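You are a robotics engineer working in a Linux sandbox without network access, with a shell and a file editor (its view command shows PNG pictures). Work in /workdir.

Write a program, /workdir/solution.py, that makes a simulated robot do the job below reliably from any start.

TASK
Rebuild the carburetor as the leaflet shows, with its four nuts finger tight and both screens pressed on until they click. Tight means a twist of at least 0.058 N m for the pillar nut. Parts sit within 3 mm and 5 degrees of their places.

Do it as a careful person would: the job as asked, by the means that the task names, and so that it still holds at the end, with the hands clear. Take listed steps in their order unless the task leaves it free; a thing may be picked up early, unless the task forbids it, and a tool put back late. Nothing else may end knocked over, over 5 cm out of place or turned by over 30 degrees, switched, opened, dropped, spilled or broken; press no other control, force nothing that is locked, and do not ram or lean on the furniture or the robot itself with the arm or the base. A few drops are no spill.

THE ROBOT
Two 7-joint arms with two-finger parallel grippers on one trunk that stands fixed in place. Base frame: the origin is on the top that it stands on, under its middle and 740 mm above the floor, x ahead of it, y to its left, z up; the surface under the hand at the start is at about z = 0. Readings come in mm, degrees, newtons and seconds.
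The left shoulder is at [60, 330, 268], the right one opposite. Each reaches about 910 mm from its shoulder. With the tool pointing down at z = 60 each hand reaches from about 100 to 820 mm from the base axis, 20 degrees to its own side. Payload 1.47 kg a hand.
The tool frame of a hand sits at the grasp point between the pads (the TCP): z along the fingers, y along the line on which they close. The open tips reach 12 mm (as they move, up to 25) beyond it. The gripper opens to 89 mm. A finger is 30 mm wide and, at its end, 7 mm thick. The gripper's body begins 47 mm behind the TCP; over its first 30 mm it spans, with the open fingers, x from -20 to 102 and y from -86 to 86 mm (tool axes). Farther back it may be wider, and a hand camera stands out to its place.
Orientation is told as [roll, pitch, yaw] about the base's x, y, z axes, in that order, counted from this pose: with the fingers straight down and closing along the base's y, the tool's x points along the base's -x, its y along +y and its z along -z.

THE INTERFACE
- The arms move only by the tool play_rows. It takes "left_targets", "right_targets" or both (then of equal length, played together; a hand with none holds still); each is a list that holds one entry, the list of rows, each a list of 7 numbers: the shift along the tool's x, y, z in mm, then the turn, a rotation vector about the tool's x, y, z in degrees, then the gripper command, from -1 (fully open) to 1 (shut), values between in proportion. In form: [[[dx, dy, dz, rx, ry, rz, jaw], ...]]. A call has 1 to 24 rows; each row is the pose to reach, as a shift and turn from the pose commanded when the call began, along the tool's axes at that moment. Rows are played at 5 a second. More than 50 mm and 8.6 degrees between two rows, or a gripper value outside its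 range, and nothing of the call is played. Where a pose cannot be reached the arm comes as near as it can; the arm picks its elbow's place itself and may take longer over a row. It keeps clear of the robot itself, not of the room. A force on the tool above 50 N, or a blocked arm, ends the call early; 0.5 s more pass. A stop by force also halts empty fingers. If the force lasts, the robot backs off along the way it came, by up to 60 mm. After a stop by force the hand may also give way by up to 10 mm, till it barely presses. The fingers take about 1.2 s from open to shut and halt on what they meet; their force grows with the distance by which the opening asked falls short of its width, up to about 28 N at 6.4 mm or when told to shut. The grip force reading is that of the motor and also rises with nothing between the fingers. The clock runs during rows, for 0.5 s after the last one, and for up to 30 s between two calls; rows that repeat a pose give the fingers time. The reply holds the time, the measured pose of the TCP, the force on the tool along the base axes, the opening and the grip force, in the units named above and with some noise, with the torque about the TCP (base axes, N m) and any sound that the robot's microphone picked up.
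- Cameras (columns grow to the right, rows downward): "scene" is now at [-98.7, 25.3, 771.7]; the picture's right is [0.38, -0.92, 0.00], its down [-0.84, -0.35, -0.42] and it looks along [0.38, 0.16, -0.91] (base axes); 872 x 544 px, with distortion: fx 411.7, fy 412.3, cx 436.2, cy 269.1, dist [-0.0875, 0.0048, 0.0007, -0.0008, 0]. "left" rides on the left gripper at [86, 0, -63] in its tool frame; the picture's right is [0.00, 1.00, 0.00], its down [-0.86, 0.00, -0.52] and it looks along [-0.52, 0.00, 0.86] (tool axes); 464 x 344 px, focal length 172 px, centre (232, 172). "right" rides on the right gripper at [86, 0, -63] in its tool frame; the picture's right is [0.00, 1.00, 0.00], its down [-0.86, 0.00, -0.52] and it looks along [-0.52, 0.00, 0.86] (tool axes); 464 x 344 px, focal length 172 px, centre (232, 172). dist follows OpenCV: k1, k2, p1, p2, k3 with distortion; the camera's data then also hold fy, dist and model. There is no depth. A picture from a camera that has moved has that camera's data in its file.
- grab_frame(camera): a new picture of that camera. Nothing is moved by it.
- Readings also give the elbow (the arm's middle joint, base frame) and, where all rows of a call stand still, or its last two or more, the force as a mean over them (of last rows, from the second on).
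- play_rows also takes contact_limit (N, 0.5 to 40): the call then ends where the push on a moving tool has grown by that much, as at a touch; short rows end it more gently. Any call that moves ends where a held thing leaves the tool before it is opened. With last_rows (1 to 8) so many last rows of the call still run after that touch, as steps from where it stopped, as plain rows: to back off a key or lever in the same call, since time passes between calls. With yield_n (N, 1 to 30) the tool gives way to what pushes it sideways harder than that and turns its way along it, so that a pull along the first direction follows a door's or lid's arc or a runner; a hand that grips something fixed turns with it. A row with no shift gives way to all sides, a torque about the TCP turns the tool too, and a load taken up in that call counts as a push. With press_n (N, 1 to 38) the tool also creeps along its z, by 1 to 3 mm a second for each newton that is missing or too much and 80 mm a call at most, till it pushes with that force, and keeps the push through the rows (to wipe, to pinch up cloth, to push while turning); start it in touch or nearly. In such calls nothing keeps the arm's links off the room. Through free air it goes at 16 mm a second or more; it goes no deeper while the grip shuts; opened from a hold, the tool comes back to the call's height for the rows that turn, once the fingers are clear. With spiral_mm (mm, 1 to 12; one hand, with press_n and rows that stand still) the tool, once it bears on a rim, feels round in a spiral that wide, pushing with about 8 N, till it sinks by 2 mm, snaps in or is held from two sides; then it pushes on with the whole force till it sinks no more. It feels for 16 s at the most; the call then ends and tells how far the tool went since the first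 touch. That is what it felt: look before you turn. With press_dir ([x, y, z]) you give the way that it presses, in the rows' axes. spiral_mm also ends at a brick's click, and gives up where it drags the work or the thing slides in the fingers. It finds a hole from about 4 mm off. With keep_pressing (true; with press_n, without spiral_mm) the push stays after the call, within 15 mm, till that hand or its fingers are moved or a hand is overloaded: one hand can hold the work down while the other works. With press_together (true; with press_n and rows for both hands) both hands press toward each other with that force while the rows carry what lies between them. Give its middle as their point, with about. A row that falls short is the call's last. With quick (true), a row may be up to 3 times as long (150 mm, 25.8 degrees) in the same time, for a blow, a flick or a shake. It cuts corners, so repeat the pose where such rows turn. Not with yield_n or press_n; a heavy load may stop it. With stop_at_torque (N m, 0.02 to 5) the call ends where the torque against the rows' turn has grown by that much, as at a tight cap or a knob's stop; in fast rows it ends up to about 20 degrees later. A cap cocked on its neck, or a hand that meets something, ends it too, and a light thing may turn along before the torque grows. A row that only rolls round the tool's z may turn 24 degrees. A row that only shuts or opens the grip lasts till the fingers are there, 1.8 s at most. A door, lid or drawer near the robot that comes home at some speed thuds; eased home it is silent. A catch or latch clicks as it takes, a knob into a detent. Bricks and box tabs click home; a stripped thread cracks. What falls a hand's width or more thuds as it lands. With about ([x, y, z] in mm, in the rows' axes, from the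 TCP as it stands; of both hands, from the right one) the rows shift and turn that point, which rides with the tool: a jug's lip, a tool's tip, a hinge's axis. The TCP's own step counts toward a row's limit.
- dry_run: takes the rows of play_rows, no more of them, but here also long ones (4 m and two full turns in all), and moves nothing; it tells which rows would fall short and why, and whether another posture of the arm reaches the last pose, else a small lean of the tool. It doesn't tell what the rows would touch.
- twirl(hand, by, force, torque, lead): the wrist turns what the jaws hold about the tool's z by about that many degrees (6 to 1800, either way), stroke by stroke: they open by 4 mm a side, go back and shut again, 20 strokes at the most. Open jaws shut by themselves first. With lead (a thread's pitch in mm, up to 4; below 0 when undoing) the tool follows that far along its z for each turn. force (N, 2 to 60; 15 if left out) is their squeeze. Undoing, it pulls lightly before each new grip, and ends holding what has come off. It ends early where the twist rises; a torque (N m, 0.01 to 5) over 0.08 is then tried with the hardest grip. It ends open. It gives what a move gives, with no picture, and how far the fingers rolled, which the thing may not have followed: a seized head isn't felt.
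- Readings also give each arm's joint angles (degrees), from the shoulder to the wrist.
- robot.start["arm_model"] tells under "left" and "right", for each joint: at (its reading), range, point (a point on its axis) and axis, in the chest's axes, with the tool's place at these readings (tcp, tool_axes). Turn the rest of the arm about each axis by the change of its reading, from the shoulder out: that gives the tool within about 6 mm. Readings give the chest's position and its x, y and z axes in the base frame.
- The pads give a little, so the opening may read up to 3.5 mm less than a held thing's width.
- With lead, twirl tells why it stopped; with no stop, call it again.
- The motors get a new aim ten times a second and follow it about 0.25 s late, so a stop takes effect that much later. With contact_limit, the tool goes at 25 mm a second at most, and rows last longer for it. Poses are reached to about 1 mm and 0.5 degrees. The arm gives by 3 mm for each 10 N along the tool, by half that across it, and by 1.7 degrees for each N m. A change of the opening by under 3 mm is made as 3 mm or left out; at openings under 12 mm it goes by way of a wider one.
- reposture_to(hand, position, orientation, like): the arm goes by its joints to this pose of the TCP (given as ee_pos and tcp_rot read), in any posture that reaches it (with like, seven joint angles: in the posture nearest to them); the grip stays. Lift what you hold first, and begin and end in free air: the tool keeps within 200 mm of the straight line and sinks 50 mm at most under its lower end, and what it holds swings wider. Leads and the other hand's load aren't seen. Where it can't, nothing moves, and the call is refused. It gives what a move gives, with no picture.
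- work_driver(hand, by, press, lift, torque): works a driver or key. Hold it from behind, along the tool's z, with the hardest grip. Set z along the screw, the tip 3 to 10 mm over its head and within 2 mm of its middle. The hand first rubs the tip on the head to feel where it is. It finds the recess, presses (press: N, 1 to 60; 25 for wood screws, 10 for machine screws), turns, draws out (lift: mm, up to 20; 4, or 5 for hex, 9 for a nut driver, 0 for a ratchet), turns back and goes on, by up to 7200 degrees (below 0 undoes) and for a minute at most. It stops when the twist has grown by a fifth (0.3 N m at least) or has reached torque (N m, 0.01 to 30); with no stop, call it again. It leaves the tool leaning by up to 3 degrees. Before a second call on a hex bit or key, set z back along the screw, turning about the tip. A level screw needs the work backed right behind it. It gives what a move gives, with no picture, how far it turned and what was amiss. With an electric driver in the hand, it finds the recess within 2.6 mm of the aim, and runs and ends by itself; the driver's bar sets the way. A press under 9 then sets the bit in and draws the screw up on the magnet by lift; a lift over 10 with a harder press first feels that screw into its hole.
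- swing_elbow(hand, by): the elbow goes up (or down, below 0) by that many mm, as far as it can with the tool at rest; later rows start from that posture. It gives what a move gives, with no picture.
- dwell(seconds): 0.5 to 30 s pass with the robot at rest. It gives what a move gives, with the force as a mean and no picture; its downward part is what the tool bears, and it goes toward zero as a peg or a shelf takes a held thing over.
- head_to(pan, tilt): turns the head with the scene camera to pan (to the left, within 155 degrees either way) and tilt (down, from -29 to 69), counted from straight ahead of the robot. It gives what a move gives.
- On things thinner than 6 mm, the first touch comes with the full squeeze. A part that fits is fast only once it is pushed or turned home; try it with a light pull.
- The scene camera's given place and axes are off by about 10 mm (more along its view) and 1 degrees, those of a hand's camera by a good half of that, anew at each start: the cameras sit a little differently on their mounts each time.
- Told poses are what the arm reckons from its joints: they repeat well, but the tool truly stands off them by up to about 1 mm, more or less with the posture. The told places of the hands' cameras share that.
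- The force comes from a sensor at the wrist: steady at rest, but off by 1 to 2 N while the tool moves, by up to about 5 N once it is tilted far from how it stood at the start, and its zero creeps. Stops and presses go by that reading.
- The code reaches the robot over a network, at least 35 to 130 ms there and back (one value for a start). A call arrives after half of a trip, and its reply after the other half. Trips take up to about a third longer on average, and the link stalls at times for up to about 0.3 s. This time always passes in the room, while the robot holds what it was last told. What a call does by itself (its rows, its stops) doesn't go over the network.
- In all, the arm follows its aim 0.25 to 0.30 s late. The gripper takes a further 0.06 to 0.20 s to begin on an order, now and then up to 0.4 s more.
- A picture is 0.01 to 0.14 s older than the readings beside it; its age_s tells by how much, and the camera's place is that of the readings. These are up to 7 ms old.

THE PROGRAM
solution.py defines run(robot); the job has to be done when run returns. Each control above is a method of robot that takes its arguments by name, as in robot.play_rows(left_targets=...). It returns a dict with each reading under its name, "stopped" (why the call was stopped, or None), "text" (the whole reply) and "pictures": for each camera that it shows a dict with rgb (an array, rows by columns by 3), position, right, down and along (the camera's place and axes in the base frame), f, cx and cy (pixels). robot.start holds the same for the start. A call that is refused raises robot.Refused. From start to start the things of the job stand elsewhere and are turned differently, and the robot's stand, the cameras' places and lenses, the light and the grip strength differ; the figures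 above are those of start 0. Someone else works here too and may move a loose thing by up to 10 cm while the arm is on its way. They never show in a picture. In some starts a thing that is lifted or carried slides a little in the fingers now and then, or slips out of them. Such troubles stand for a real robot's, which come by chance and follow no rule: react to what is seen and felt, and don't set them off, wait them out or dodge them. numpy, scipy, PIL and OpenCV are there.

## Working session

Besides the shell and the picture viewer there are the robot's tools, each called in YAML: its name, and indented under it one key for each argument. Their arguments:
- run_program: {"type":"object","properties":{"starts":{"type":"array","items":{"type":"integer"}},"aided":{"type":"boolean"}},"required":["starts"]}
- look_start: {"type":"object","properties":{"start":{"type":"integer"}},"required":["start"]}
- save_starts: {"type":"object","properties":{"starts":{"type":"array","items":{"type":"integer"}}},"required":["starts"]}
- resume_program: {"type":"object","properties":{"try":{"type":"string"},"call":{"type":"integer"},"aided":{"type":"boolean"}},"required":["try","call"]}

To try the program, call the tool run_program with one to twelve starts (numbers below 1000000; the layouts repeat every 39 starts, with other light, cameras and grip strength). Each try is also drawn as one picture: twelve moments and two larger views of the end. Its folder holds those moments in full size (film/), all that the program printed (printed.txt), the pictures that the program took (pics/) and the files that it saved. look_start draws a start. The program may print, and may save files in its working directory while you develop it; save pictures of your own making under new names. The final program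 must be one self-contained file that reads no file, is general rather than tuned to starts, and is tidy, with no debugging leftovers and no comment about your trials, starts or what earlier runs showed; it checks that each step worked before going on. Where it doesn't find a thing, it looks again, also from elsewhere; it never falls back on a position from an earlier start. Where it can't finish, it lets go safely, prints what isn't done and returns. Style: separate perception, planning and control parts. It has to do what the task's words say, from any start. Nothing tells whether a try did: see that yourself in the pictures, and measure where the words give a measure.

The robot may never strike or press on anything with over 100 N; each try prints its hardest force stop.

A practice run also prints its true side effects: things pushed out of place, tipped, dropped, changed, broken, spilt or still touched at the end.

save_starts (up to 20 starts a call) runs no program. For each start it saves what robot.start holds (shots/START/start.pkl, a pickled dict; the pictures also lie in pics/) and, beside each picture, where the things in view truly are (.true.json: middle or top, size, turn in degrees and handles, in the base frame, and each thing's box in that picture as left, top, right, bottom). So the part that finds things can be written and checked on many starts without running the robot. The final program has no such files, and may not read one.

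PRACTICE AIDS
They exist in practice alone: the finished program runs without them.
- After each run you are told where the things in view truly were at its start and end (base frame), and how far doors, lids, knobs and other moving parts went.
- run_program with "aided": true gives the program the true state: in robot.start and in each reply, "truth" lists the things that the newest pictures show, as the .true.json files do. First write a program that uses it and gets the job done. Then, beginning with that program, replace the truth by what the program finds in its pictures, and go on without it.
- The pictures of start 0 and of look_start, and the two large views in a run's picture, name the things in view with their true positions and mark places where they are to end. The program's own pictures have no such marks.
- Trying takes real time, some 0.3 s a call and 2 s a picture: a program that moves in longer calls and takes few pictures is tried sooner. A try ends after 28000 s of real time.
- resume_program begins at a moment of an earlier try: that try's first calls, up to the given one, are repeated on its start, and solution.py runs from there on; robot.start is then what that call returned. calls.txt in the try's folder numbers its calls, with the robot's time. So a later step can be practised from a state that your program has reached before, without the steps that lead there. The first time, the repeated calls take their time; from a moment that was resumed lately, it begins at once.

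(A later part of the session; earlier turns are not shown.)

```bash
cd /workdir/dev; sed -n 331,600p p4_plan.py; cat p5_arm.py
```

```text
HOLDS = {CHOKE: Hold(37.5, (1, 25), 13),
         BOOSTER: Hold(37.5, (1, 23), 12, (0, 15, 30, 150, 165, 180, 195, 210, 330, 345)),
         EMULSION: Hold(10, (34, 48), 32),
         JET: Hold(8, (15, 28), 16),
         FLOAT: Hold(28, (3, 23), 14, (0, 180)),
         SPRING: Hold(15, (1, 20), 10.5),
         PLUNGER: Hold(10.6, (26, 36), 26.5, floor=12),
         COVER: Hold(22, (7, 23), 9, (0, 180), floor=6, along=21),
         TRUMPET: Hold(48.5, (33, 36), 22, floor=5),
         NUT: Hold(12, (5, 46), 35, tuple(range(0, 360, 60))),
         SCREEN: Hold(56, (1, 11), 2.5, squeeze=4.5)}
OTHER_HOLDS = {BOOSTER: Hold(46, (1, 23), 12, (45, 60, 75, 90, 105, 120, 135, 225, 240, 255, 270, 285, 300, 315), narrowest=37.5),
               FLOAT: Hold(66, (3, 22), 14, (90, 270)),
               NUT: Hold(13.8, (20, 46), 35, tuple(range(30, 360, 60)), narrowest=12)}


@dataclass(frozen=True, eq=False)
class Seat:
    """Where a part goes on the body. The heights are those of its foot."""
    kind: Kind
    at: tuple
    home: float
    enters: float = 0.0   # where it meets the rim, or the studs
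    hover: float = STUD_TOP + 9
    yaw: float = 0.0
    proud: float = 0.0    # how far over its home it stays until it is fastened

    @property
    def rests(self):
        return self.home + self.proud

    @property
    def let_go(self):
        """The height at which the hand lets go: where the part rests, or where the fingertips come near the body."""
        return max(self.rests, 1.5 - HOLDS[self.kind].tips)

    @property
    def bottoms_out(self):
        return self.let_go == self.rests

    @property
    def deepest(self):
        """The height down to which the hand feels its way."""
        return self.let_go - 2.5 * self.bottoms_out

    @property
    def deep_enough(self):
        return self.let_go + (3.5 if self.bottoms_out else 2)

    def pose(self, body, z):
        return body @ shift(*self.at, z) @ turn(z=self.yaw)


FEELING_PATTERN = [np.eye(4), *(turn(z=a) @ shift(r) @ turn(z=-a) for r, angles in (
    (1.2, (0, 180, 60, 240, 120, 300)), (2.3, range(15, 360, 36))) for a in angles)]
BELL_TOP = COVER_THICK + 36
DOME_TOP = BELL_TOP + 17
NUT_HEIGHT = 49.0
FINGER_TIGHT = 0.1    # N m
STEPS = [[Seat(CHOKE, at, -51) for at in BARRELS],
         [Seat(BOOSTER, at, -25) for at in BARRELS],
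         [Seat(EMULSION, at, -49) for at in MAIN_WELLS],
         [Seat(JET, at, -29) for at in IDLE_WELLS],
         [Seat(FLOAT, CHAMBER, -35, yaw=90)],
         [Seat(SPRING, PUMP_WELL, -44)],
         [Seat(PLUNGER, PUMP_WELL, -24)],
         [Seat(COVER, (0, 0), 0, STUD_TOP, STUD_TOP + 14)],
         [Seat(TRUMPET, at, COVER_THICK, STUD_TOP, 33) for at in BARRELS],
         [Seat(NUT, at, COVER_THICK + FLANGE_THICK, STUD_TOP, 40, proud=5) for at in STUDS],
         [Seat(SCREEN, at, BELL_TOP - 8, BELL_TOP, 66, proud=1) for at in BARRELS]]


@dataclass(frozen=True, eq=False)
class Pick:
    """One way to take hold of a part."""
    cost: float
    chain: Chain
    part: Thing
    hold: Hold
    grip: np.ndarray      # the tool's pose in the part's frame
    posture: np.ndarray
    lead: np.ndarray      # the straight step by which the hand comes and goes

    def pose(self, share=0.0):
        """The tool's pose at the part, or that share of the lead away from it."""
        return shift(*share * self.lead) @ self.part.pose @ self.grip


@dataclass(frozen=True, eq=False)
class Transfer:
    """One way to take a part from where it is to a goal."""
    cost: float
    pick: Pick
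    goal: np.ndarray      # the part's pose at the end
    posture: np.ndarray

    @property
    def end(self):
        return self.goal @ self.pick.grip


def grips_from_above(hold):
    """For each turn of the hand, a stack of poses of the tool in a part's frame, and their costs."""
    return [(hand_at(hold.along, 0, hold.tips + tip_reach(hold.width), yaw)[None], np.zeros(1)) for yaw in hold.yaws]


def slanted_grips(hold, yaws, slants, rests):
    """Grips that lean round the closing axis and keep the fingertips off the bench in each resting pose."""
    line = np.arange(hold.zone[0], hold.zone[1] + 0.1, 0.5)
    across, up = (grid.ravel() for grid in np.meshgrid(np.arange(-20, 20.1, 1), np.arange(-8, hold.zone[1] + 14, 1)))
    patch, grips = np.round(across / 5) + 100 * np.round(up / 5), []
    for yaw in yaws:
        for slant in slants:
            axes = hand_at(hold.along, 0, 0, yaw) @ turn(y=slant)
            tips = carry(shift(hold.along) @ turn(z=yaw), np.c_[across, 0 * up, up])
            corners = tips + np.array([-15.5, 15.5])[:, None, None] * axes[:3, 0]
            clear = (corners[..., 2].min(0) > hold.floor + 1.5) | (hold.floor == 0)
            for rest in rests:
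                clear &= (carry(rest, corners)[..., 2].min(0) > 1.4) & ((rest @ axes)[2, 2] < -0.3)
            on_pad = (np.c_[0 * line + hold.along, 0 * line, line] - tips[:, None]) @ axes[:3, :3]
            bears = (np.abs(on_pad[..., 0]) < 14) & (on_pad[..., 2] < -1) & (on_pad[..., 2] > -24)
            length = bears.sum(1) / 2
            margin = np.minimum(15 - np.abs(on_pad[..., 0]), -on_pad[..., 2]).max(1)
            cost = 2 * strain(length, min(10, np.ptp(line)), 1.5) + 2 * strain(margin, 7, 1.2) + abs(slant) / 40
            cost = np.where(clear, cost + 0.5 - up / 100 + np.abs(across) / 100, np.inf)
            order = np.argsort(cost)[:np.isfinite(cost).sum()]
            best = order[np.unique(patch[order], return_index=True)[1]]
            if len(best):
                poses = np.array([pose_of(tip, axes[:3, :3]) for tip in tips[best]])
                grips.append((poses @ shift(z=-tip_reach(hold.width)), cost[best]))
    return grips


def plan_lead(room, chain, part, hold, grasp):
    """The cost of the best straight step that frees the hand and the part for rising, and that step."""
    skin, load = hand_skin(hold.open_gap), carry(inverse(grasp) @ part.pose, part.shape.core)
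    racks = [thing for thing in room.things if thing is not part and not has_room(part.shape, part.pose, [thing])]
    tips = carry(grasp, [(x, 0, tip_reach(hold.width)) for x in (-15.5, 15.5)])
    leads = []
    for slope in (0, 0.5, 1) if lean(grasp) > 10 and not racks else (0,):
        way = unit((1 - slope) * UP - slope * grasp[:3, 2])
        lead = way * ((carry(grasp, load) @ way).max() - (tips @ way).min() + 16)
        steps = [*np.outer((0, 0.33, 0.67), lead), *(lead + np.outer((0, 30, 60, 100), UP))]
        poses = np.array([shift(*step) @ grasp for step in steps])
        cost = room.hand_cost(chain, poses, skin, leave_out=[part]).max() + room.best_posture(chain, poses[4])[1] / 2
        leads.append((cost + room.hand_cost(chain, poses[1:], load, 6, -1, [part, *racks]).max() + slope / 4, lead))
    return min(leads, key=lambda lead: lead[0])


def plan_picks(room, chain, part, hold, grips, most):
    """The best ways in which an arm can take hold of a part, one at most for each turn of the hand."""
    skin, options, picks = hand_skin(hold.open_gap), [], []
    for poses, costs in grips:
        posture, strained = room.best_posture(chain, part.pose @ poses[costs.argmin()])
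        if strained < np.inf:
            total = costs + strained + room.hand_cost(chain, part.pose @ poses, skin[::5], leave_out=[part])
            options += [(total[k], costs[k], poses[k]) for k in np.argsort(total)[:2] if total[k] < np.inf]
    for _, cost, grip in sorted(options, key=lambda option: option[0])[:6 * most]:
        if len(picks) < most and all(effort(grip, pick.grip, np.inf, 1) > 1 for pick in picks):
            posture, strained = room.best_posture(chain, part.pose @ grip)
            tight, lead = plan_lead(room, chain, part, hold, part.pose @ grip)
            if strained + tight < np.inf:
                picks.append(Pick(cost + strained + tight, chain, part, hold, grip, posture, lead))
    return picks


def plan_transfers(room, chains, part, hold, grips, goals, most=24):
    """The ways to take a part to one of some poses. chains gives a cost for the use of each arm."""
    skin, known, found = hand_skin(hold.open_gap), {}, []

    def reach(chain, pose):
        key = chain, (pose.round(2) + 0.0).tobytes()
        if key not in known:
            posture, cost = room.best_posture(chain, pose)
            corridor = np.array([pose, raised(pose, 20), raised(pose, 40)])
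            if cost < np.inf:
                cost += room.hand_cost(chain, corridor, skin, leave_out=[part]).max()
            if cost < np.inf:
                cost += room.best_posture(chain, corridor[-1])[1] / 2
            known[key] = posture, cost
        return known[key]

    for chain, extra in chains.items():
        for pick in plan_picks(room, chain, part, hold, grips, most):
            for goal, goal_cost in goals:
                posture, cost = reach(chain, goal @ pick.grip)
                if cost < np.inf:
                    cost += extra + pick.cost + goal_cost + abs(posture[6] - pick.posture[6]) / 240
                    found.append(Transfer(cost, pick, goal, posture))
    return found


def free_spots(room, part, near, count=4):
    """Open places on the bench, each with a cost, where a part can be put down and taken again from above."""
    cells = room.bench_cells(room.body.pose[:2, 3] + (0, 20), np.array([210, 380])) * [1, 1, 0] + [0, 0, 5]
    others = [room.body, room.pole, room.leaflet, room.bench, *(thing for thing in room.things if thing is not part)]
    free = np.min([thing.distance(cells) - 45 * (thing.kind is None) for thing in others], axis=0) - part.shape.radius
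    radii = np.array([np.linalg.norm(cells[:, :2] - chain.shoulder[:2], axis=1) for chain in room.columns])
    cost = 4 * strain(free, 45, 4) + 3 * strain(radii.min(0), 290, 230) + 3 * strain(-radii.min(0), -560, -660)
    cost += np.linalg.norm(cells[:, :2] - near, axis=1) / 200
    spots = []
    while len(spots) < count and cost.min() < np.inf:
        k = cost.argmin()
        spots.append((shift(*cells[k, :2]), cost[k]))
        cost[np.linalg.norm(cells - cells[k], axis=1) < 90] = np.inf
    return spots


def open_goals(room, part, rest, near=None):
    """Poses, each with a cost, in which a part can be put down to rest like that."""
    spots = free_spots(room, part, part.pose[:2, 3] if near is None else near)
    return [(spot @ turn(z=yaw) @ rest, cost) for spot, cost in spots for yaw in range(0, 360, 45)]


def sidelong_grips(part, spare, step):
    """For an upright part: its holds, each with grips from all round, and the pose in which it is put down."""
    options = []
    for hold in (replace(holds[part.kind], spare=spare) for holds in (HOLDS, OTHER_HOLDS) if part.kind in holds):
        yaws = [yaw + more for yaw in hold.yaws for more in range(0, 15, step) if not more or (yaw + 15) % 360 in hold.yaws]
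        options.append((hold, slanted_grips(hold, yaws, np.arange(-70, 71, 14 if step > 7 else 7), [np.eye(4)])))
    return options, shift(-hold.along)


def righting_grips(part, spare, step):
    """The same for standing up a part that lies on its side, or for laying down one that stands on its head."""
    hold, on_side = replace({**HOLDS, **OTHER_HOLDS}[part.kind], spare=spare), lean(part.pose) > 45
    rest = np.eye(4) if on_side else part.shape.resting(*part.kind.falls[0])
    lying = part.pose if on_side else rest
    across = lying[:3, :3].T @ np.cross(UP, lying[:3, 2])
    yaws = np.degrees(np.arctan2(across[1], across[0])) + np.array([90, -90])
    slants = np.outer((1, -1), np.arange(27, 72, 0.6 * step) + 90 * (not on_side)).ravel()
    return [(hold, slanted_grips(hold, yaws, slants, [part.pose, rest]))], rest


def plan_detours(room, chains, part):
    """The ways to take a part to an open spot. Where room is short, narrower grips are tried at finer angles."""
    found = []
    for spare, step in ((13, 15), (7, 5)):
        if all(transfer.pick.cost > 6 for transfer in found):
            options, rest = (sidelong_grips if part.upright else righting_grips)(part, spare, step)
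            goals = open_goals(room, part, rest)
            found += [transfer for hold, grips in options for transfer in plan_transfers(room, chains, part, hold, grips, goals, 6)]
    return found
# ======================================================================================
# Control
# ======================================================================================

ROW_SHIFT, ROW_TURN, ROWS_A_CALL = 48.0, 7.4, 24


class Setback(Exception):
    """A step did not work as it should."""


class Lost(Setback):
    """A part is no longer where it was thought to be."""

    def __init__(self, part, near, what):
        super().__init__(f"the {part.kind.name} {what}")
        self.part, self.near = part, np.array(near[:2])


@dataclass
class Load:
    """A part between the fingers."""
    part: Thing
    pose: np.ndarray      # in the tool frame
    width: float


class Arm:
    """One arm with its gripper and its camera."""

    def __init__(self, robot, side):
        self.robot, self.side = robot, side
        self.chain = Chain(robot.start["arm_model"][side], np.array(robot.start["chest position"], float))
        self.mount, self.white, self.load = CAMERA_MOUNT, np.zeros(3), None
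        self.read(robot.start)
        self.jaw = 1 - 2 * min(self.gap / FULL_GAP, 1.0)

    def read(self, reply, ordered=None):
        """Takes in a reply. The measured pose scatters round the commanded one, so that is only eased toward it."""
        reading = {name: np.array(reply[f"{self.side}_{name}"], float)
                   for name in ("ee_pos", "tcp_rot", "ft_force", "ft_torque", "finger_gap", "joint angles")}
        axes = Rotation.from_euler("xyz", reading["tcp_rot"], degrees=True).as_matrix()
        self.pose = pose_of(reading["ee_pos"], axes) @ HAND_DOWN
        on_track = ordered is not None and not reply["stopped"] and effort(ordered, self.pose, 3, 1.5) < 1
        self.commanded = between(ordered, self.pose, 0.3) if on_track else self.pose
        self.force, self.torque = reading["ft_force"], reading["ft_torque"]
        self.gap, self.posture = float(reading["finger_gap"]), reading["joint angles"]
        return reply

    def order(self, control, **arguments):
        try:
            return control(**arguments)
        except self.robot.Refused as refusal:
            raise Setback(f"the {self.side} arm refused: {refusal}") from refusal

    def rows(self, poses):
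        steps = [inverse(self.commanded) @ pose for pose in poses]
        return {f"{self.side}_targets": [[[*map(float, np.r_[step[:3, 3], rotation_vector(step)]), float(self.jaw)]
                                          for step in steps]]}

    def play(self, poses, **options):
        reply = self.read(self.order(self.robot.play_rows, **self.rows(poses), **options), poses[-1])
        if self.load and (self.gap < self.load.width - 5 or "left the tool" in (reply["stopped"] or "")):
            load, self.load = self.load, None
            raise Lost(load.part, (self.pose @ load.pose)[:3, 3], "slipped out of the fingers")
        return reply

    def skin(self, gap=None):
        """Points all over the hand, at any opening up to the given one, and over what it holds."""
        skin = hand_skin(round(self.gap))
        if gap is not None:
            skin = np.vstack([skin, hand_skin(round(gap))])
        return np.vstack([skin, carry(self.load.pose, self.load.part.shape.bounds.skin(12))]) if self.load else skin

    def follow(self, corners, pace=1.0, gap=None, **options):
        """Moves through corner poses, easing in and out. Returns why it was stopped, if it was."""
        if gap is not None:
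            self.jaw = 1 - 2 * min(gap / FULL_GAP, 1.0)
        corners = [self.commanded, *corners]
        marks = np.cumsum([0] + [effort(a, b, ROW_SHIFT * pace, ROW_TURN) + 1e-6 for a, b in zip(corners, corners[1:])])
        calls = int(np.ceil(marks[-1] / (ROWS_A_CALL - 4)))
        count = int(np.ceil(marks[-1] / calls)) + (3 if marks[-1] > 0.3 else 1)
        strides = np.minimum(np.minimum((np.arange(count) + 1) / 2, ((count - np.arange(count)) / 3) ** 2), 1)
        for call in range(calls):
            at = marks[-1] * (call + np.cumsum(strides) / strides.sum()) / calls
            legs = np.clip(np.searchsorted(marks, at) - 1, 0, len(corners) - 2)
            poses = [between(corners[k], corners[k + 1], (s - marks[k]) / (marks[k + 1] - marks[k]))
                     for k, s in zip(legs, at)]
            if effort(self.commanded, poses[0], ROW_SHIFT, ROW_TURN) > 1:
                raise Setback(f"the {self.side} arm fell short on its way")
            stopped = self.play(poses, **options)["stopped"]
            if stopped:
                return stopped
        return None

    def move(self, *corners, within=3.0, **options):
        """Moves through free air to the last of some poses."""
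        for way in (corners, corners[-1:]):
            stopped = self.follow(way, **options)
            if stopped:
                raise Setback(f"the {self.side} arm was stopped: {stopped}")
            if effort(self.pose, corners[-1], within, max(1.0, within / 2)) < 1:
                return
            if effort(self.pose, corners[-1], 40, 15) > 1:
                break
        if effort(self.pose, corners[-1], max(within, 3.0), 2.0) > 1:
            note("short", self.pose[:3, 3] - corners[-1][:3, 3], rotation_vector(self.pose @ inverse(corners[-1])), self.posture)
            raise Setback(f"the {self.side} arm fell short of its aim")

    def rise(self, by, pace=0.4):
        self.move(raised(self.commanded, by), pace=pace)

    def set_gap(self, gap):
        self.jaw = 1 - 2 * np.clip(gap / FULL_GAP, 0, 1)
        self.play([self.commanded])

    def let_go(self, spare=9.0):
        width, self.load = self.load.width, None
        self.set_gap(width + spare)

    def feel(self, *corners, limit=4.0, pace=0.04):
        """Moves slowly through some poses. Returns whether a touch ended it."""
        return self.follow(corners, pace, contact_limit=limit) is not None

    def twirl(self, by, torque):
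        """Turns a nut clockwise. Returns whether the twist rose to that torque."""
        self.load = None
        reply = self.read(self.order(self.robot.twirl, hand=self.side, by=by, force=15, torque=torque, lead=0.8))
        self.jaw = 1 - 2 * self.gap / FULL_GAP
        note("  twirl", reply["text"][reply["text"].find("fingers rolled"):].replace("\n", " | ")[:200])
        return "rose to the torque" in (reply["stopped"] or "")

    def press(self, force):
        """Pushes along the fingers with that force. Returns whether something was heard to snap home."""
        return bool(self.play([self.commanded] * 8, press_n=force).get("heard"))

    def reaches(self, *poses):
        try:
            text = self.robot.dry_run(**self.rows(poses))["text"]
        except self.robot.Refused:
            return False
        if "every row is in reach" not in text:
            note("  dry run:", text.replace("\n", " | ")[:230])
        return "every row is in reach" in text

    def look(self, screens=()):
        picture = self.robot.grab_frame(camera=self.side)["pictures"][self.side]
        told = np.array([picture["right"], picture["down"], picture["along"]], float).T
        tool = pose_of(self.pose[:3, 3], Rotation.from_matrix(told @ CAMERA_MOUNT[:3, :3].T).as_matrix())
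        view = View(picture, tool @ self.mount, tool, self.gap)
        view.white, view.screens = self.white, [*view.screens, *screens]
        return view
```

```bash
cd /workdir/dev; cat p6_crew.py; cat p7_job.py
```

```text
class Crew:
    """Moves the two arms about the room, one at a time, and looks for things with their cameras."""

    def __init__(self, robot):
        self.robot, self.working = robot, None
        self.arms = [Arm(robot, side) for side in ("left", "right")]
        self.room = Room([arm.chain for arm in self.arms], self.find_body())
        self.hands, self.misses = [], []

    def find_body(self):
        """The body's rough pose, from the first pictures or else from others of the head."""
        def spot(picture):
            axes = np.array([picture["right"], picture["down"], picture["along"]], float).T
            return spot_body(View(picture, pose_of(picture["position"], axes)))

        spots = [spot(picture) for picture in self.robot.start["pictures"].values()]
        for pan in (0, 35, -35, 70):
            if max(score for _, score in spots) > 0.75:
                break
            self.robot.head_to(pan=pan, tilt=60)
            spots.append(spot(self.robot.grab_frame(camera="scene")["pictures"]["scene"]))
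        pose, score = max(spots, key=lambda spot: spot[1])
        if score < 0.55:
            raise Setback("the carburetor's body is nowhere to be seen")
        return shift(*pose[:2, 3], DECK) @ turn(z=heading(pose))

    def call(self, arm):
        """Makes room for an arm by parking the other one."""
        if self.working is not arm:
            self.park(*[other for other in self.arms if other is not arm])
            self.working = arm

    def park(self, arm):
        """Swings an arm out to its own side."""
        bearing = 65 * np.sign(arm.chain.shoulder[1])
        yaw = bearing + np.clip(wrap(heading(arm.pose) - arm.chain.bearing(arm.pose)), -100, 100)
        pose = hand_at(*arm.chain.place(440, bearing, 320), yaw)
        self.steer(arm, pose, self.room.best_posture(arm.chain, pose)[0], within=30)

    def travel(self, arm, goal, posture, gap=None, within=3.0):
        self.call(arm)
        self.steer(arm, goal, posture, gap, within)

    def steer(self, arm, goal, posture, gap=None, within=3.0):
        """Takes a hand round all things to a goal, slowly where it starts or ends among them."""
        way = plan_way(self.room, arm.chain, arm.pose, arm.posture, goal, posture, arm.skin(gap), low=bool(arm.load))
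        tight_start, tight_end = self.room.cramped(arm.chain, [arm.pose, goal], arm.skin(gap))
        if tight_start:
            arm.move(way[0], pace=0.3)
        arm.move(*way[:len(way) - tight_end], within=min(within, 2) if tight_end else within, gap=gap,
                 pace=0.6 if arm.load else 1.0)
        if tight_end and arm.feel(goal, pace=1.0):
            raise Setback(f"the {arm.side} hand met something on its way down")

    def look(self, arm):
        return arm.look(self.room.screens())

    def look_from(self, arm, stops):
        """Views from some poses, or from as near to them as the hand gets."""
        views = []
        for pose, posture in in_short_order(stops, arm.pose, arm.posture):
            try:
                self.travel(arm, pose, posture, LOOKING_GAP, within=15)
            except Setback as setback:
                print(f"Setback: {setback}.")
            views.append(self.look(arm))
        return views

    def plan_views(self, cells, need, height=185.0):
        lens = View(self.robot.start["pictures"]["left"], np.eye(4))
        return plan_survey(self.room, [arm.chain for arm in self.hands], lens, cells, need, height)

    def look_at(self, cells, need, heights=(185.0,)):
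        """Views that show some places with the needed detail, from the lowest height that gives several."""
        for height in heights:
            tours = self.plan_views(cells, need, height)
            if sum(map(len, tours.values())) > 1:
                break
        arms = sorted(self.hands, key=lambda arm: arm is not self.working)
        return [view for arm in arms for view in self.look_from(arm, tours[arm.chain])]

    def survey(self):
        """Calibrates the hands' cameras on the body and finds all things round it."""
        room, views = self.room, []
        stops = {arm: plan_calibration(room, arm.chain) for arm in self.arms}
        self.hands = [arm for arm in self.arms if len(stops[arm]) >= 4]
        middle = room.work_area()
        tours = self.plan_views(room.bench_cells(middle, WORK_REACH), 1.3)
        for arm in self.hands:
            close = self.look_from(arm, stops[arm])
            arm.mount, room.body.pose, fit = calibrate(close, room.body.pose)
            arm.white[:] = deck_white(close, room.body.pose)
            note("calibrated", arm.side, len(close), fit, room.body.pose[:2, 3], heading(room.body.pose), len(tours[arm.chain]))
            views += close + self.look_from(arm, tours[arm.chain])
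        room.leaflet = Thing(LEAFLET, find_leaflet(views, room.body.pose))
        room.things = take_stock(views, middle - WORK_REACH - 30, middle + WORK_REACH + 30, room.is_bench)
        note("found", len(room.things))
        for kind in PARTS:
            while room.count(kind) < kind.count and self.follow_up(kind, views, middle, WORK_REACH, []):
                pass

    def seek(self, kind, near):
        """Looks for one more part of a kind, in ever wider circles round a place."""
        room, views, tried = self.room, [], []
        for middle, reach in ((near, 110), (near, 250), (room.work_area(), WORK_REACH + 70)):
            views += self.look_at(room.bench_cells(middle, reach), 1.1)
            if self.follow_up(kind, views, middle, reach, tried):
                return
        raise Setback(f"one {kind.name} is nowhere to be seen")

    def follow_up(self, kind, views, middle, reach, tried):
        """Looks closely where some views hint at a part of a kind. Returns whether that found one."""
        def doubt(at):
            return sum(other is kind and np.hypot(*(at - place)) < 10 for other, place in self.misses)

        room, found = self.room, []
        if kind is EMULSION and (racked := in_rack(views, room.things)):
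            room.things.append(racked[0])
            return True
        known = [room.body, room.leaflet, *room.things]
        hints = suspects(views, middle - reach - 40, middle + reach + 40, room.is_bench, kind, known)
        hints = [(score - 0.1 * doubt(at), at) for score, at in hints if all(np.hypot(*(at - other)) > 12 for other in tried)]
        for _, at in sorted(hints, key=lambda hint: -hint[0])[:3]:
            tried.append(at)
            close = self.look_at(np.array([[*at, kind.level / 2]]), 3.3, (85.0, 130.0, 185.0))
            score, part = recognise(close or best_views(views, (*at, 10)), kind, at, known)
            found.append((score - 0.03 * doubt(at), part))
            if found[-1][0] > 0.42:
                break
        score, part = max(found, key=lambda fit: fit[0], default=(0.0, None))
        if score < (0.3 if kind in (JET, SPRING) else 0.36):
            return False
        note("FOUND", kind.name, part.middle, round(lean(part.pose)), score)
        room.things.append(part)
        return True


class Fitter:
    """Takes the parts one by one and fits them to the body."""

    def __init__(self, crew):
        self.crew, self.room = crew, crew.room
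        self.placed, self.last_seen = {}, {}
        self.cover_offset = np.eye(4)
        self.attempt, self.failures = [], []

    def fit(self, seat):
        """Fills a seat and fastens the part there, starting afresh after each setback."""
        setback, setbacks = None, 0
        for _ in range(14):
            try:
                if setback:
                    self.recover(seat, setback)
                setback = None
                if seat not in self.placed:
                    self.advance(seat)
                if seat in self.placed:
                    return self.fasten(seat)
            except Setback as trouble:
                print(f"Setback: {trouble}.")
                note("SETBACK", self.crew.working.pose[:3, 3], self.crew.working.gap)
                setback, setbacks = trouble, setbacks + 1
                if setbacks > 7:
                    break
        raise Setback(f"the {seat.kind.name} could not be fitted")

    def recover(self, seat, setback):
        """Gets the hand clear and empty, and forgets what is no longer known."""
        arm, room = self.crew.working, self.room
        if isinstance(setback, Lost):
            room.things = [thing for thing in room.things if thing is not setback.part]
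            self.placed = {filled: part for filled, part in self.placed.items() if part is not setback.part}
            self.last_seen[setback.part.kind] = setback.near
        else:
            self.failures += self.attempt
        self.attempt = []
        arm.follow([raised(arm.pose, 45)], pace=0.3)
        if arm.load:
            self.put_aside(arm)
        if isinstance(setback, Lost) and np.hypot(*(setback.near - seat.pose(room.body.pose, 0)[:2, 3])) < 6:
            self.inspect(seat, setback.part)

    def advance(self, seat):
        """Does what comes next for an empty seat: finds a part, stands it up, moves it aside or mounts it."""
        kind, hold, room = seat.kind, HOLDS[seat.kind], self.room
        parts = [thing for thing in room.things if thing.kind is kind and thing not in self.placed.values()]
        if not parts or kind in self.last_seen:
            near = self.last_seen.pop(kind, room.body.pose[:2, 3])
            return self.crew.seek(kind, near)
        end = seat.pose(room.body.pose, seat.let_go)
        goals = [(end @ turn(z=yaw), 0.0) for yaw in range(0, 360, kind.period if kind.period > 60 else 15)]
        direct = [transfer for part in parts if part.upright
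                  for transfer in plan_transfers(room, self.arm_costs(seat), part, hold, grips_from_above(hold), goals)]
        transfer = self.first_workable([transfer for transfer in direct if transfer.pick.cost < 7])
        for part in parts:
            if not transfer:
                later = 2 + min((transfer.cost - transfer.pick.cost for transfer in direct), default=0)
                detours = plan_detours(room, {chain: cost + later for chain, cost in self.arm_costs().items()}, part)
                transfer = self.first_workable(direct + detours)
        if not transfer:
            self.crew.misses.append((kind, parts[0].middle[:2]))
            raise Lost(parts[0], parts[0].middle, "can't be reached")
        arm = self.pick(transfer)
        if transfer in direct:
            self.mount(arm, seat, transfer)
        else:
            self.put_down(arm, transfer.goal, transfer.posture)

    def arm_costs(self, seat=None):
        """For each arm, a cost for a change of arms and for screwing close to its own foot."""
        def cramped(arm):
            return seat and seat.kind is NUT and arm.chain.radius(seat.pose(self.room.body.pose, 0)) < 215

        return {arm.chain: 1.5 * (arm is not self.crew.working) + 3 * bool(cramped(arm)) for arm in self.crew.hands}

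    def arm_of(self, pick):
        return next(arm for arm in self.crew.arms if arm.chain is pick.chain)

    def first_workable(self, transfers):
        """The best of some transfers that a dry run bears out, or None. Those like failed ones come last."""
        def likeness(transfer, others):
            return sum(transfer.pick.chain is chain and effort(bad, pose, 8, 12) < 1
                       for chain, bad in others for pose in (transfer.pick.pose(), transfer.end))

        refused = []
        for transfer in sorted(transfers, key=lambda transfer: transfer.cost + 3 * likeness(transfer, self.failures)):
            if len(refused) >= 10:
                break
            if likeness(transfer, refused):
                continue
            pick, end = transfer.pick, transfer.end
            arm, skin = self.arm_of(pick), hand_skin(pick.hold.open_gap)
            self.crew.call(arm)
            there = thinned(plan_way(self.room, arm.chain, arm.pose, arm.posture, pick.pose(1), pick.posture, skin), 10)
            onward = thinned(plan_way(self.room, arm.chain, pick.pose(1), pick.posture, raised(end, 45), transfer.posture,
                                      skin, low=True), 11)
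            if arm.reaches(*there, pick.pose(), pick.pose(1), *onward, end):
                note("PLAN", pick.part.kind.name, pick.part.pose[:2, 3].round(), arm.side, transfer.cost, pick.cost, "lean", round(lean(pick.pose())), round(lean(end)), "lead", pick.lead.round(), "gap", pick.hold.open_gap, "to", transfer.goal[:3, 3].round())
                self.attempt = [(arm.chain, pick.pose())]
                return transfer
            refused.append((arm.chain, end if arm.reaches(*there, pick.pose()) else pick.pose()))
        return None

    def pick(self, transfer):
        """Takes a part, and returns the arm that holds it."""
        pick = transfer.pick
        arm, part, hold = self.arm_of(pick), pick.part, pick.hold

        def missed(what):
            self.crew.misses.append((part.kind, part.middle[:2]))
            self.failures += self.attempt
            return Lost(part, part.middle, what)

        self.crew.travel(arm, pick.pose(1), pick.posture, hold.open_gap)
        pose = locate(self.crew.look(arm), part)
        if pose is None:
            raise missed("isn't where it was")
        part.pose = pose
        arm.move(pick.pose(1 - 9 / np.linalg.norm(pick.lead)), pace=0.3)
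        if arm.feel(pick.pose(), pace=0.08) and effort(arm.pose, pick.pose(), 3, 90) > 1:
            arm.follow([pick.pose(1)], pace=0.3)
            raise missed("is blocked, or has been moved")
        held = inverse(arm.pose) @ part.pose
        held[1, 3] = 0
        arm.set_gap(hold.width - hold.squeeze)
        note(" gripped", arm.gap, LOG["reply"][arm.side + "_gripper_force"], arm.force, arm.pose[:3, 3] - pick.pose()[:3, 3])
        if not hold.fits(arm.gap):
            arm.set_gap(hold.open_gap)
            arm.follow([pick.pose(1)], pace=0.3)
            raise missed("didn't come between the fingers")
        self.room.things.remove(part)
        arm.load = Load(part, held, arm.gap)
        arm.move(shift(*pick.lead) @ arm.commanded, pace=0.3)
        self.attempt = [(arm.chain, transfer.end)]
        return arm

    def put_aside(self, arm):
        """Puts what a hand holds on an open spot, the same way up as it is held."""
        part, grip = arm.load.part, inverse(arm.load.pose)
        rest = shift(z=part.pose[2, 3]) @ pose_of(axes=part.pose[:3, :3]) if not part.upright else np.eye(4)
        goals = [(self.room.best_posture(arm.chain, goal @ grip), cost, goal)
                 for goal, cost in open_goals(self.room, part, rest, arm.pose[:2, 3])]
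        (posture, _), _, goal = min(goals, key=lambda goal: goal[0][1] + goal[1])
        self.put_down(arm, goal, posture)

    def put_down(self, arm, goal, posture):
        part, end = arm.load.part, goal @ inverse(arm.load.pose)
        self.crew.travel(arm, raised(end, 14), posture)
        arm.feel(raised(end, -4), limit=3)
        part.pose = shift(*(arm.pose @ arm.load.pose)[:2, 3] - goal[:2, 3]) @ goal
        part.shape = part.kind.shape if part.upright else part.kind.shape.fallen
        note(" put down", (arm.pose @ arm.load.pose)[:3, 3] - goal[:3, 3], arm.force)
        arm.let_go(13)
        self.room.things.append(part)
        arm.rise(45)

    def sight_body(self, view):
        """The body's pose as this hand sees it, by the cover once that is on."""
        covered = any(seat.kind is COVER for seat in self.placed)
        shape, offset = (COVER.shape, self.cover_offset) if covered else (BODY, np.eye(4))
        pose = refine([view], shape, self.room.body.pose @ offset, (1.5, 1.5, 0.5, 0, 0, 0.3))
        note(" site", (pose @ inverse(offset))[:3, 3] - self.room.body.pose[:3, 3], support([view], shape, pose)[0])
        return pose @ inverse(offset)

    def mount(self, arm, seat, transfer):
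        """Brings the held part over its seat and feels it in."""
        kind, part, body = seat.kind, arm.load.part, self.room.body.pose
        spin, load = inverse(seat.pose(body, seat.let_go)) @ transfer.goal, arm.load

        def aim(z, offset=np.eye(4)):
            return seat.pose(body, z) @ offset @ spin @ inverse(load.pose)

        def height():
            return (inverse(body) @ arm.pose @ load.pose)[2, 3]

        self.crew.travel(arm, aim(seat.hover) @ shift(-95 * (kind is COVER)), transfer.posture)
        view = self.crew.look(arm)
        seen, score = locate_in_hand(view, kind.shape, load.pose, kind.period > 60)
        note(" held", seen[:3, 3] - load.pose[:3, 3], rotation_vector(seen @ inverse(load.pose)), score, arm.gap)
        LOG["views"][-1].update(kind=kind.name, held=load.pose, role="hover")
        load.pose = seen
        view.screens.append((inverse(view.tool @ load.pose), part.shape.bounds))
        body = self.sight_body(view)
        arm.move(aim(seat.hover), pace=0.3)
        arm.feel(aim(seat.enters + 4), pace=1.0)
        for offset in FEELING_PATTERN:
            if offset is not FEELING_PATTERN[0]:
                clear = max(height() + 1, seat.enters + 2)
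                arm.move(raised(arm.commanded, clear - height()), aim(clear, offset), pace=0.1)
            before = np.inf
            while before - 0.5 > height() > seat.deep_enough:
                before = height()
                touched = arm.feel(raised(arm.commanded, seat.deepest - before), limit=6)
                note(" lowered", touched, offset[:2, 3], (inverse(seat.pose(body, 0)) @ arm.pose @ load.pose)[:3, 3], arm.force)
            if height() <= seat.deep_enough:
                break
        else:
            raise Setback(f"the {kind.name} doesn't go in")
        self.record(seat, part, spin)
        if kind is NUT:
            return
        arm.let_go()
        if not seat.bottoms_out:
            self.see_sunk(arm, load.width)
        arm.rise(42)
        view = self.crew.look(arm)
        LOG["views"][-1].update(kind=kind.name, seat=seat.pose(body, seat.home) @ spin, role="after")
        if not shows_seated(view, kind, seat.pose(body, seat.home) @ spin):
            raise Lost(part, part.pose[:3, 3], "doesn't show in its seat")
        if kind is COVER:
            self.cover_offset = inverse(body) @ refine([view], COVER.shape, body, (1, 1, 0.2, 0, 0, 0.5))
            note(" cover offset", self.cover_offset[:3, 3], heading(self.cover_offset))

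    def record(self, seat, part, spin=np.eye(4)):
        part.shape, part.pose = seat.kind.shape, seat.pose(self.room.body.pose, seat.home) @ spin
        self.room.things.append(part)
        self.placed[seat] = part
        self.last_seen.pop(seat.kind, None)

    def inspect(self, seat, part):
        """Looks whether a part that was lost right over its seat sits in it after all."""
        pose = seat.pose(self.room.body.pose, seat.home)
        views = self.crew.look_at(np.array([[*pose[:2, 3], DECK + 5]]), 3.3, (DECK + 115, DECK + 150))
        if seat.kind is not NUT and any(shows_seated(view, seat.kind, pose) for view in views):
            self.record(seat, part)

    def see_sunk(self, arm, width):
        """Makes sure that a part which was let go in its hole has sunk below the fingertips."""
        low = arm.pose
        arm.set_gap(width - 5)
        note(" sunk?", width - arm.gap)
        if arm.gap < width - 3:
            return
        arm.set_gap(width + 9)
        arm.move(raised(low, 22), pace=0.3)
        arm.set_gap(width - 14)
        for twist in (5, -5, 0):
            if not arm.feel(raised(low, 1.2), limit=9):
                return
            arm.follow([raised(arm.pose, -1) @ turn(z=twist), raised(arm.pose, -1)], pace=0.1)
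        raise Setback("a part is stuck in the mouth of its hole")

    def fasten(self, seat):
        if seat.kind is NUT:
            self.screw_down(seat)
        elif seat.kind is SCREEN:
            self.press_on(seat)

    def come_over(self, seat, height, gap):
        """Brings the handiest arm's fingertips to a height over a seat, and returns that arm."""
        at, costs, options = seat.pose(self.room.body.pose, height + tip_reach(gap))[:3, 3], self.arm_costs(seat), []
        for arm in self.crew.hands:
            for yaw in range(-180, 180, 15):
                pose = hand_at(*at, heading(arm.pose) + yaw)
                posture, cost = self.room.best_posture(arm.chain, pose)
                options.append((cost + costs[arm.chain] + abs(yaw) / 45, arm, pose, posture))
        _, arm, pose, posture = min(options, key=lambda option: option[0])
        if arm is self.crew.working and effort(arm.pose, pose, 12, 2) < 1:
            arm.move(raised(arm.commanded, at[2] - arm.commanded[2, 3]), pace=0.3, gap=gap)
        else:
            self.crew.travel(arm, pose, posture, gap)
        return arm

    def touch_top(self, arm, reach):
        """Feels down with the fingertips. Returns the height over the body at which they meet something, or 0."""
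        touched = arm.feel(raised(arm.commanded, -reach), limit=3, pace=0.06)
        return touched * (arm.pose[2, 3] - tip_reach(arm.gap) - DECK)

    def screw_down(self, seat):
        """Turns a nut until it is tight, and feels whether it has gone all the way down."""
        arm, hold, nut = self.crew.working, HOLDS[NUT], self.placed[seat]
        if not arm.load:
            arm = self.come_over(seat, seat.rests + NUT_HEIGHT + 18, hold.open_gap)
            if self.touch_top(arm, NUT_HEIGHT + 18 - hold.tips + 2):
                raise Setback("the fingers don't get round a pillar nut")
            arm.set_gap(0)
            if not hold.fits(arm.gap):
                raise Lost(nut, nut.pose[:3, 3], "isn't on its stud")
        start, tight = arm.commanded, False
        for call in range(1, 6):
            tight = arm.twirl(720, FINGER_TIGHT)
            note(" after twirl", arm.pose[:3, 3] - start[:3, 3], wrap(heading(arm.pose) - heading(start)), arm.gap, arm.posture)
            if tight:
                break
            arm.follow([pose_of(raised(start, -min(call, 2))[:3, 3], arm.pose[:3, :3])])
        arm.follow([raised(arm.pose, 26)], pace=0.3)
        view = self.crew.look(arm)
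        shows_seated(view, NUT, nut.pose)
        LOG["views"][-1].update(kind=NUT.name, seat=nut.pose, role="after")
        arm.set_gap(0)
        proud = self.touch_top(arm, 22) - seat.home - NUT_HEIGHT
        note(" nut proud", proud, arm.force)
        arm.follow([raised(arm.pose, 25)], pace=0.3)
        if proud < -4:
            raise Lost(nut, nut.pose[:3, 3], "isn't on its stud")
        if not tight or proud > 2.5:
            raise Setback("a pillar nut isn't screwed home")

    def press_on(self, seat):
        """Presses a screen on its dome until it snaps over the trumpet's rim."""
        arm, screen = self.come_over(seat, DOME_TOP + 18, 20), self.placed[seat]
        top = self.touch_top(arm, 24)
        note(" touched", top)
        if not top:
            raise Lost(screen, screen.pose[:3, 3], "isn't on its trumpet")
        snapped = any(arm.press(force) for force in (14, 21, 28, 35))
        note(" pressed", snapped, arm.pose[2, 3] - tip_reach(arm.gap) - DECK, arm.force, LOG["reply"].get("heard"))
        arm.follow([raised(arm.pose, 35)], pace=0.3)
        if not snapped:
            raise Setback("a screen doesn't snap on")

    def stand_down(self):
        """Leaves the hands empty and clear of the work."""
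        arm = self.crew.working
        try:
            if arm.load:
                arm.follow([raised(arm.pose, 45)], pace=0.3)
                self.put_aside(arm)
            self.crew.park(arm)
        except Setback as setback:
            print(f"Setback: {setback}.")


def run(robot):
    try:
        crew = Crew(robot)
        crew.survey()
    except Setback as setback:
        print(f"Nothing is fitted: {setback}.")
        return
    work(Fitter(crew), [seat for step in STEPS for seat in step])


def work(fitter, seats):
    """Fills the seats in their order, as far as that can be done."""
    for done, seat in enumerate(seats):
        note("checkpoint", fitter)
        try:
            fitter.fit(seat)
        except Setback as setback:
            print(f"Stopped: {setback}. Not done: {', '.join(left.kind.name for left in seats[done:])}.")
            break
    else:
        print("The carburetor is rebuilt.")
    fitter.stand_down()
```

```bash
cd /workdir/dev; cat hooks.py; cat x1.py; cat dv.py; cat hov.py; cat sub.py; cat cover.py; cat evplan.py; cat diag.py
```

```text
# ---- development hooks (not part of the final program) ----
import copyreg as _copyreg, pickle as _pickle, time as _time, traceback as _traceback
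np.set_printoptions(precision=2, suppress=True, linewidth=170)
LOG = {"views": [], "calls": 0, "t": 0.0}


_print = print


def print(*a):
    _print(*a)
    note("PRINT", *a)


def _save_state(keep):

    class P(_pickle.Pickler):
        def persistent_id(self, o):
            if isinstance(o, Kind): return ("kind", o.name)
            if isinstance(o, Seat): return ("seat", [s for st in STEPS for s in st].index(o))
            if isinstance(o, _Spy): return ("robot", 0)
            if isinstance(o, Shape):
                for k in LARGE_KINDS + SMALL_KINDS:
                    if o is k.shape: return ("shape", k.name)
            if isinstance(o, type) and o.__name__ in globals() and globals()[o.__name__] is o and o.__module__ == __name__: return ("class", o.__name__)
            return None

        def reducer_override(self, o):
            if type(o).__module__ == __name__ and not isinstance(o, type) and type(o).__name__ != "function":
                return _copyreg._reconstructor, (type(o), object, None), o.__dict__
            return NotImplemented
    with open(f"state_{LOG['calls']}.pkl", "wb") as out:
        P(out).dump(keep)


def resumed(robot, run, call):
    import glob
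    kinds = {k.name: k for k in LARGE_KINDS + SMALL_KINDS}

    class U(_pickle.Unpickler):
        def persistent_load(self, i):
            return {"kind": lambda n: kinds[n], "shape": lambda n: kinds[n].shape, "robot": lambda n: robot, "seat": lambda n: [s for st in STEPS for s in st][n], "class": lambda n: globals()[n]}[i[0]](i[1])
    f = U(open(f"/workdir/runs/{run}/state_{call}.pkl", "rb")).load()
    LOG["crew"], LOG["calls"] = f.crew, call
    for a in f.crew.arms:
        a.read(robot.start)
    return f


def note(*a):
    if a[0] == "checkpoint":
        return _save_state(a[1])
    with open("notes.txt", "a") as out:
        _print(f"[{LOG['calls']} {LOG['t']:.0f}s]", *[np.round(x, 2) if isinstance(x, (float, np.floating)) else x for x in a], file=out)


class _Spy:
    def __init__(self, robot):
        self._r, self.start, self.Refused = robot, robot.start, robot.Refused

    def __getattr__(self, name):
        def call(**k):
            LOG["calls"] += 1
            try:
                r = getattr(self._r, name)(**k)
            except self.Refused as e:
                LOG["calls"] -= 1
                note("REFUSED", name, str(e)[:200])
                raise
            LOG["t"] = r.get("t", LOG["t"])
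            if name == "grab_frame":
                LOG["picture"] = r["pictures"][k["camera"]]
            LOG["reply"] = r
            if "passed its limit" in (r.get("stopped") or ""):
                note("FORCE STOP", name, r["stopped"][:110])
            return r
        return call


_look = Arm.look


def _logged_look(self, screens=()):
    LOG["tag"] = __import__("sys")._getframe(2).f_code.co_name
    v = _look(self, screens)
    p = dict(LOG["picture"])
    p["rgb"] = cv2.imencode(".png", p["rgb"])[1]
    LOG["views"].append(dict(call=LOG["calls"], side=self.side, tool=v.tool, pose=self.pose, gap=self.gap, picture=p, posture=self.posture, mount=self.mount, tag=LOG.get("tag")))
    return v


Arm.look = _logged_look
_init = Crew.__init__


def _logged_init(self, robot):
    LOG["crew"] = self
    _init(self, robot)


Crew.__init__ = _logged_init
_run = run


def run(robot):
    t0 = _time.time()
    try:
        _run(_Spy(robot))
    except Exception:
        note('CRASH', _traceback.format_exc()[-1500:]); _print(_traceback.format_exc().strip().split("\n")[-1][-90:])
    finally:
        f = LOG.get("crew")
        out = dict(views=LOG["views"], start={k: v for k, v in robot.start.items() if k != "pictures"})
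        if f is not None and hasattr(f, "room"):
            out.update(body=f.room.body.pose, mounts={a.side: a.mount for a in f.arms}, whites={a.side: a.white for a in f.arms}, leaflet=f.room.leaflet.pose)
        _pickle.dump(out, open("log.pkl", "wb"))
        note("real", _time.time() - t0, "cpu", _time.process_time(), "wall", _time.strftime("%H:%M:%S"))


def run(robot):
    f = resumed(robot, "022_start16", 496)
    crew, room = f.crew, f.room
    part = next(t for t in room.things if t.kind is SCREEN and t not in f.placed.values())
    hold = replace(HOLDS[SCREEN], spare=5, tips=3.5)
    skin = hand_skin(hold.open_gap)
    column = room.columns[crew.arms[0].chain]
    for arm in crew.arms:
        crew.call(arm)
        crew.park(arm)
        note("parked", arm.side, arm.posture, room.best_posture(arm.chain, arm.pose))
        like = room.best_posture(arm.chain, arm.pose)[0]
        try:
            r = arm.read(robot.reposture_to(hand=arm.side, position=[float(v) for v in arm.pose[:3, 3]], orientation=[float(v) for v in LOG["reply"][arm.side + "_tcp_rot"]], like=[float(v) for v in like]))
            note("repostured", arm.posture, r["text"][-200:])
        except robot.Refused as e:
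            note("refused", e)
        arm.set_gap(hold.open_gap)
        for yaws in ((85, 92, 99, 106, 113), (247, 254, 261, 268)):
            first = True
            for yaw in yaws:
                for slant in (42, 49, 56, 63):
                    G = slanted_grips(hold, [yaw - heading(part.pose)], [slant], [np.eye(4)])
                    if not G:
                        continue
                    poses, costs = G[0]
                    P = carry(part.pose @ poses, skin)
                    dc, db = column.distance(P).min(1), np.min([t.distance(P).min(1) for t in [room.body, *f.placed.values()]], axis=0)
                    k = (dc + db - 0.1 * costs).argmax()
                    g = part.pose @ poses[k]
                    if first:
                        hover = raised(g @ shift(z=-150), 40)
                        try:
                            crew.travel(arm, hover, room.best_posture(arm.chain, hover)[0], hold.open_gap, within=10)
                        except Setback as e:
                            note("travel", e)
                        note("at", arm.pose[:3, 3], arm.posture)
                        first = False
                    text = robot.dry_run(**arm.rows([g @ shift(z=-d) for d in (100, 60, 30, 20, 10, 0)]))["text"]
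                    dd = [column.distance(carry(g @ shift(z=-d), skin)).min() for d in (30, 20, 10, 0)]
                    note(arm.side, yaw, slant, "col", np.round(dd), "body", round(db[k]), "floor", round(P[k][:, 2].min(), 1), text[:150].replace("\n", " "))
import sys,pickle,glob,json,os
os.environ.setdefault('OMP_NUM_THREADS','1')
for f in sorted(glob.glob('/workdir/dev/p[0-9]*.py')): exec(compile(open(f).read(),f,'exec'))
np.set_printoptions(precision=2,suppress=True,linewidth=170)
def told(c): return pose_of(c['position'],np.array([c['right'],c['down'],c['along']]).T)
M0={'right':[-3.75,-7.6,9.5,.48,.08,-.26],'left':[1.76,-3.57,.67,-.17,-.7,-.07]}
def oldview(l):
    tag,h,(p,R),c=l[:4]; Rt=told(c)[:3,:3]@CAMERA_MOUNT[:3,:3].T; tool=pose_of(p,Rt); m=M0[h]
    v=View(c,tool@shift(*m[:3])@CAMERA_MOUNT@turn(*m[3:]),tool,88.8); v.rgb=c['rgb']; return v
def rgb_of(v): return np.clip(np.exp(v.tone)-TONE_FLOOR,0,255).astype(np.uint8) if not hasattr(v,'rgb') else v.rgb
def crop(v,P,w,items=(),size=300,gamma=.75,label=None):
    u=v.project(np.array(P,float)); d=carry(inverse(v.camera),P)[2]; s=size/2/(w*v.focal[0]/max(d,10))
    M=np.array([[-s,0,size/2+s*u[0]],[0,-s,size/2+s*u[1]]])
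    im=cv2.warpAffine(np.ascontiguousarray(rgb_of(v)),M,(size,size),flags=cv2.INTER_CUBIC); im=(255*(im/255.)**gamma).astype(np.uint8)
    for k,(sh,pose) in enumerate(items):
        for q in v.outline(sh,pose)[1]: cv2.circle(im,tuple(((M[:,:2]@q+M[:,2])*8).astype(int)),7,[(0,255,0),(255,0,255),(0,255,255)][k%3],-1,cv2.LINE_AA,3)
    if label: cv2.putText(im,label,(2,13),0,.45,(255,255,0))
    return im
def sheet(ims,n=6,path='/tmp/m.png'):
    ims=list(ims)
    while len(ims)%n: ims.append(ims[0]*0)
    cv2.imwrite(path,np.vstack([np.hstack(ims[i:i+n]) for i in range(0,len(ims),n)])[:,:,::-1])
def load(run):
    L=pickle.load(open(glob.glob(f'/workdir/runs/{run}/log.pkl')[-1],'rb')); V=[]
    for e in L['views']:
        p=dict(e['picture']); p['rgb']=cv2.imdecode(p['rgb'],1)
        m=L['mounts'][e['side']] if 'mounts' in L else e['mount']
        v=View(p,e['tool']@m,e['tool'],e['gap']); v.rgb=p['rgb']; v.e=e; v.side=e['side']; v.call=e['call']; V.append(v)
    return L,V
def truth(s):
    T={}
    for c in ('scene','left','right'):
        for t in json.load(open(f'/workdir/shots/{s}/pics/000_{c}.true.json'))['things']: T[(t['name'],tuple(t['centre']))]=t
    return list(T.values())
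def best(V,P,n):
    sc=[]
    for v in V:
        c=carry(inverse(v.camera),P); sc.append(v.shows(np.array([P],float),25)[0]*(c[2]>10)*(v.camera[2,3]-P[2])/c[2]**3*((v.camera[2,3]-P[2])/np.linalg.norm(c))**2)
    return [V[i] for i in np.argsort(sc)[::-1][:n] if sc[i]>0]
exec(open('det.py').read())
def hovers(pattern='022_*'):
    for d in sorted(glob.glob('/workdir/runs/'+pattern)):
        run=os.path.basename(d)
        if not os.path.exists(d+'/log.pkl'): continue
        L=pickle.load(open(d+'/log.pkl','rb'))
        for e in L['views']:
            if e.get('role')=='hover':
                p=dict(e['picture']); p['rgb']=cv2.imdecode(p['rgb'],1)
                v=View(p,e['tool']@e['mount'],e['tool'],e['gap']); v.rgb=p['rgb']; v.e=e; v.run=run; v.call=e['call']; v.white=L['whites'][e['side']]
                yield v,K[e['kind']],e['held']
def sub(f,a,b):
    s=open(f).read(); assert s.count(a)==1,(f,a,s.count(a)); open(f,'w').write(s.replace(a,b))
def between(f,a,b,new):
    s=open(f).read(); i=s.index(a); j=s.index(b,i) if b else len(s); open(f,'w').write(s[:i]+new+s[j:])
exec(open('diag.py').read())
def note(*a): pass
rng=np.random.default_rng(int(sys.argv[1])); BB=Box((-52,-85.5,-200),(92,85.5,0))
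def feasible(room,C,part):
    hold=HOLDS[part.kind]; best=np.inf
    for c in C.values():
        P=plan_picks(room,c,part,hold,grips_from_above(hold),2)
        best=min([best]+[p.cost for p in P])
    if best<7: return 'direct',best,0
    for spare,step in ((13,15),(7,5)):
        opts,rest=sidelong_grips(part,spare,step)
        P=[p for c in C.values() for h,g in opts for p in plan_picks(room,c,part,h,g,2)]
        if P:
            p=min(P,key=lambda p:p.cost); return f'aside{spare}',p.cost,lean(p.pose())
    return ('direct',best,0) if best<np.inf else ('STUCK',0,0)
cnt=Counter(); t0=time.time()
while time.time()-t0<float(sys.argv[2]):
    s=rng.choice(list(RUNS)); kind=rng.choice([k for k in PARTS for _ in range(k.count) if k is not EMULSION])
    room,C,b,part=case(s,kind,(300,0)); 
    if part.pose[2,3]>1: continue
    for _ in range(20):
        at=room.work_area()+rng.uniform(-1,1,2)*(260,380); part.pose=shift(*at)@turn(z=rng.uniform(0,360))
        P=carry(part.pose,part.shape.bounds.skin(5) if kind.period else part.shape.edges[:,:3])*[1,1,0]+[0,0,3]
        d=[min(np.hypot(*(P[:,:2]-c.pose[:2,3]).T).min() for c in room.columns.values())-66,room.pole.distance(P).min()-18,BB.distance(carry(inverse(b),P)).min()-1,room.leaflet.distance(P).min()-15]
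        if min(d)<0 or not room.is_bench(P).all() or at[0]<30 or min(t.distance(P).min() for t in room.things if t is not part)<15: continue
        if min(d)>100: cnt['open']+=1; continue
        r=feasible(room,C,part); cnt[r[0]]+=1
        if r[0] in('STUCK','aside7') or r[1]>10: print(s,kind.name,at.round(),round(heading(part.pose)),'rel',carry(inverse(b),[*at,0])[:2].round(),'d',np.round(d),r[0],round(r[1],1),round(r[2]),flush=True)
print(cnt)
exec(open('det.py').read())
def setup(s):
    b,F,leaf=pickle.load(open(f'/workdir/dev/stock/{s}.pkl','rb'))
    room,C=new_room(s,b); room.things=[Thing(K[n].shape,p,K[n]) for n,p in F]
    room.leaflet=Thing(LEAFLET,leaf)
    for t in truth(s):
        k=NAME.get(t['name'])
        if k in SMALL_KINDS and room.count(k)<k.count and all(np.hypot(*(f.pose[:2,3]-t['centre'][:2]))>8 for f in room.things if f.kind is k):
            room.things.append(Thing(k.shape,shift(*t['centre'][:2],4*(k is EMULSION)),k))
    return room,C,b
exec(open('evplan.py').read())
from collections import Counter
ORDER=[st[0].kind for st in STEPS]
def case(s,kind,at):
    room,C,b=setup(s)
    part=min((t for t in room.things if t.kind is kind),key=lambda t:np.hypot(*(t.pose[:2,3]-at)))
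    room.things=[t for t in room.things if t is part or t.kind not in ORDER[:ORDER.index(kind)+1]]
    for st in STEPS[:ORDER.index(kind)]:
        for seat in st: room.things.append(Thing(seat.kind.shape,seat.pose(b,seat.home),seat.kind))
    return room,C,b,part
def blockers(room,chain,pose,skin,part,backs=(0,40,80)):
    P=carry(np.array([pose@shift(z=-d) for d in backs]),skin).reshape(-1,3); out=[]
    if P[:,2].min()<0.6: out.append(('floor',round(P[:,2].min())))
    names={id(room.body):'body',id(room.bench):'bench',id(room.leaflet):'leaflet',id(room.pole):'pole'}
    for t in [*room.robot_itself(chain),room.body,room.bench,room.leaflet,*room.things]:
        if t is part: continue
        d=t.distance(P).min()-8*(t in room.robot_itself(chain))
        if d<0.3: out.append((names.get(id(t),t.kind.name if t.kind else 'robot'),round(d)))
    return out
CASES=[(1,FLOAT,(383,37)),(10,FLOAT,(553,-340)),(11,BOOSTER,(162,296)),(13,BOOSTER,(415,-18)),(16,JET,(522,106)),(16,SCREEN,(172,315)),(18,JET,(245,322))]
```

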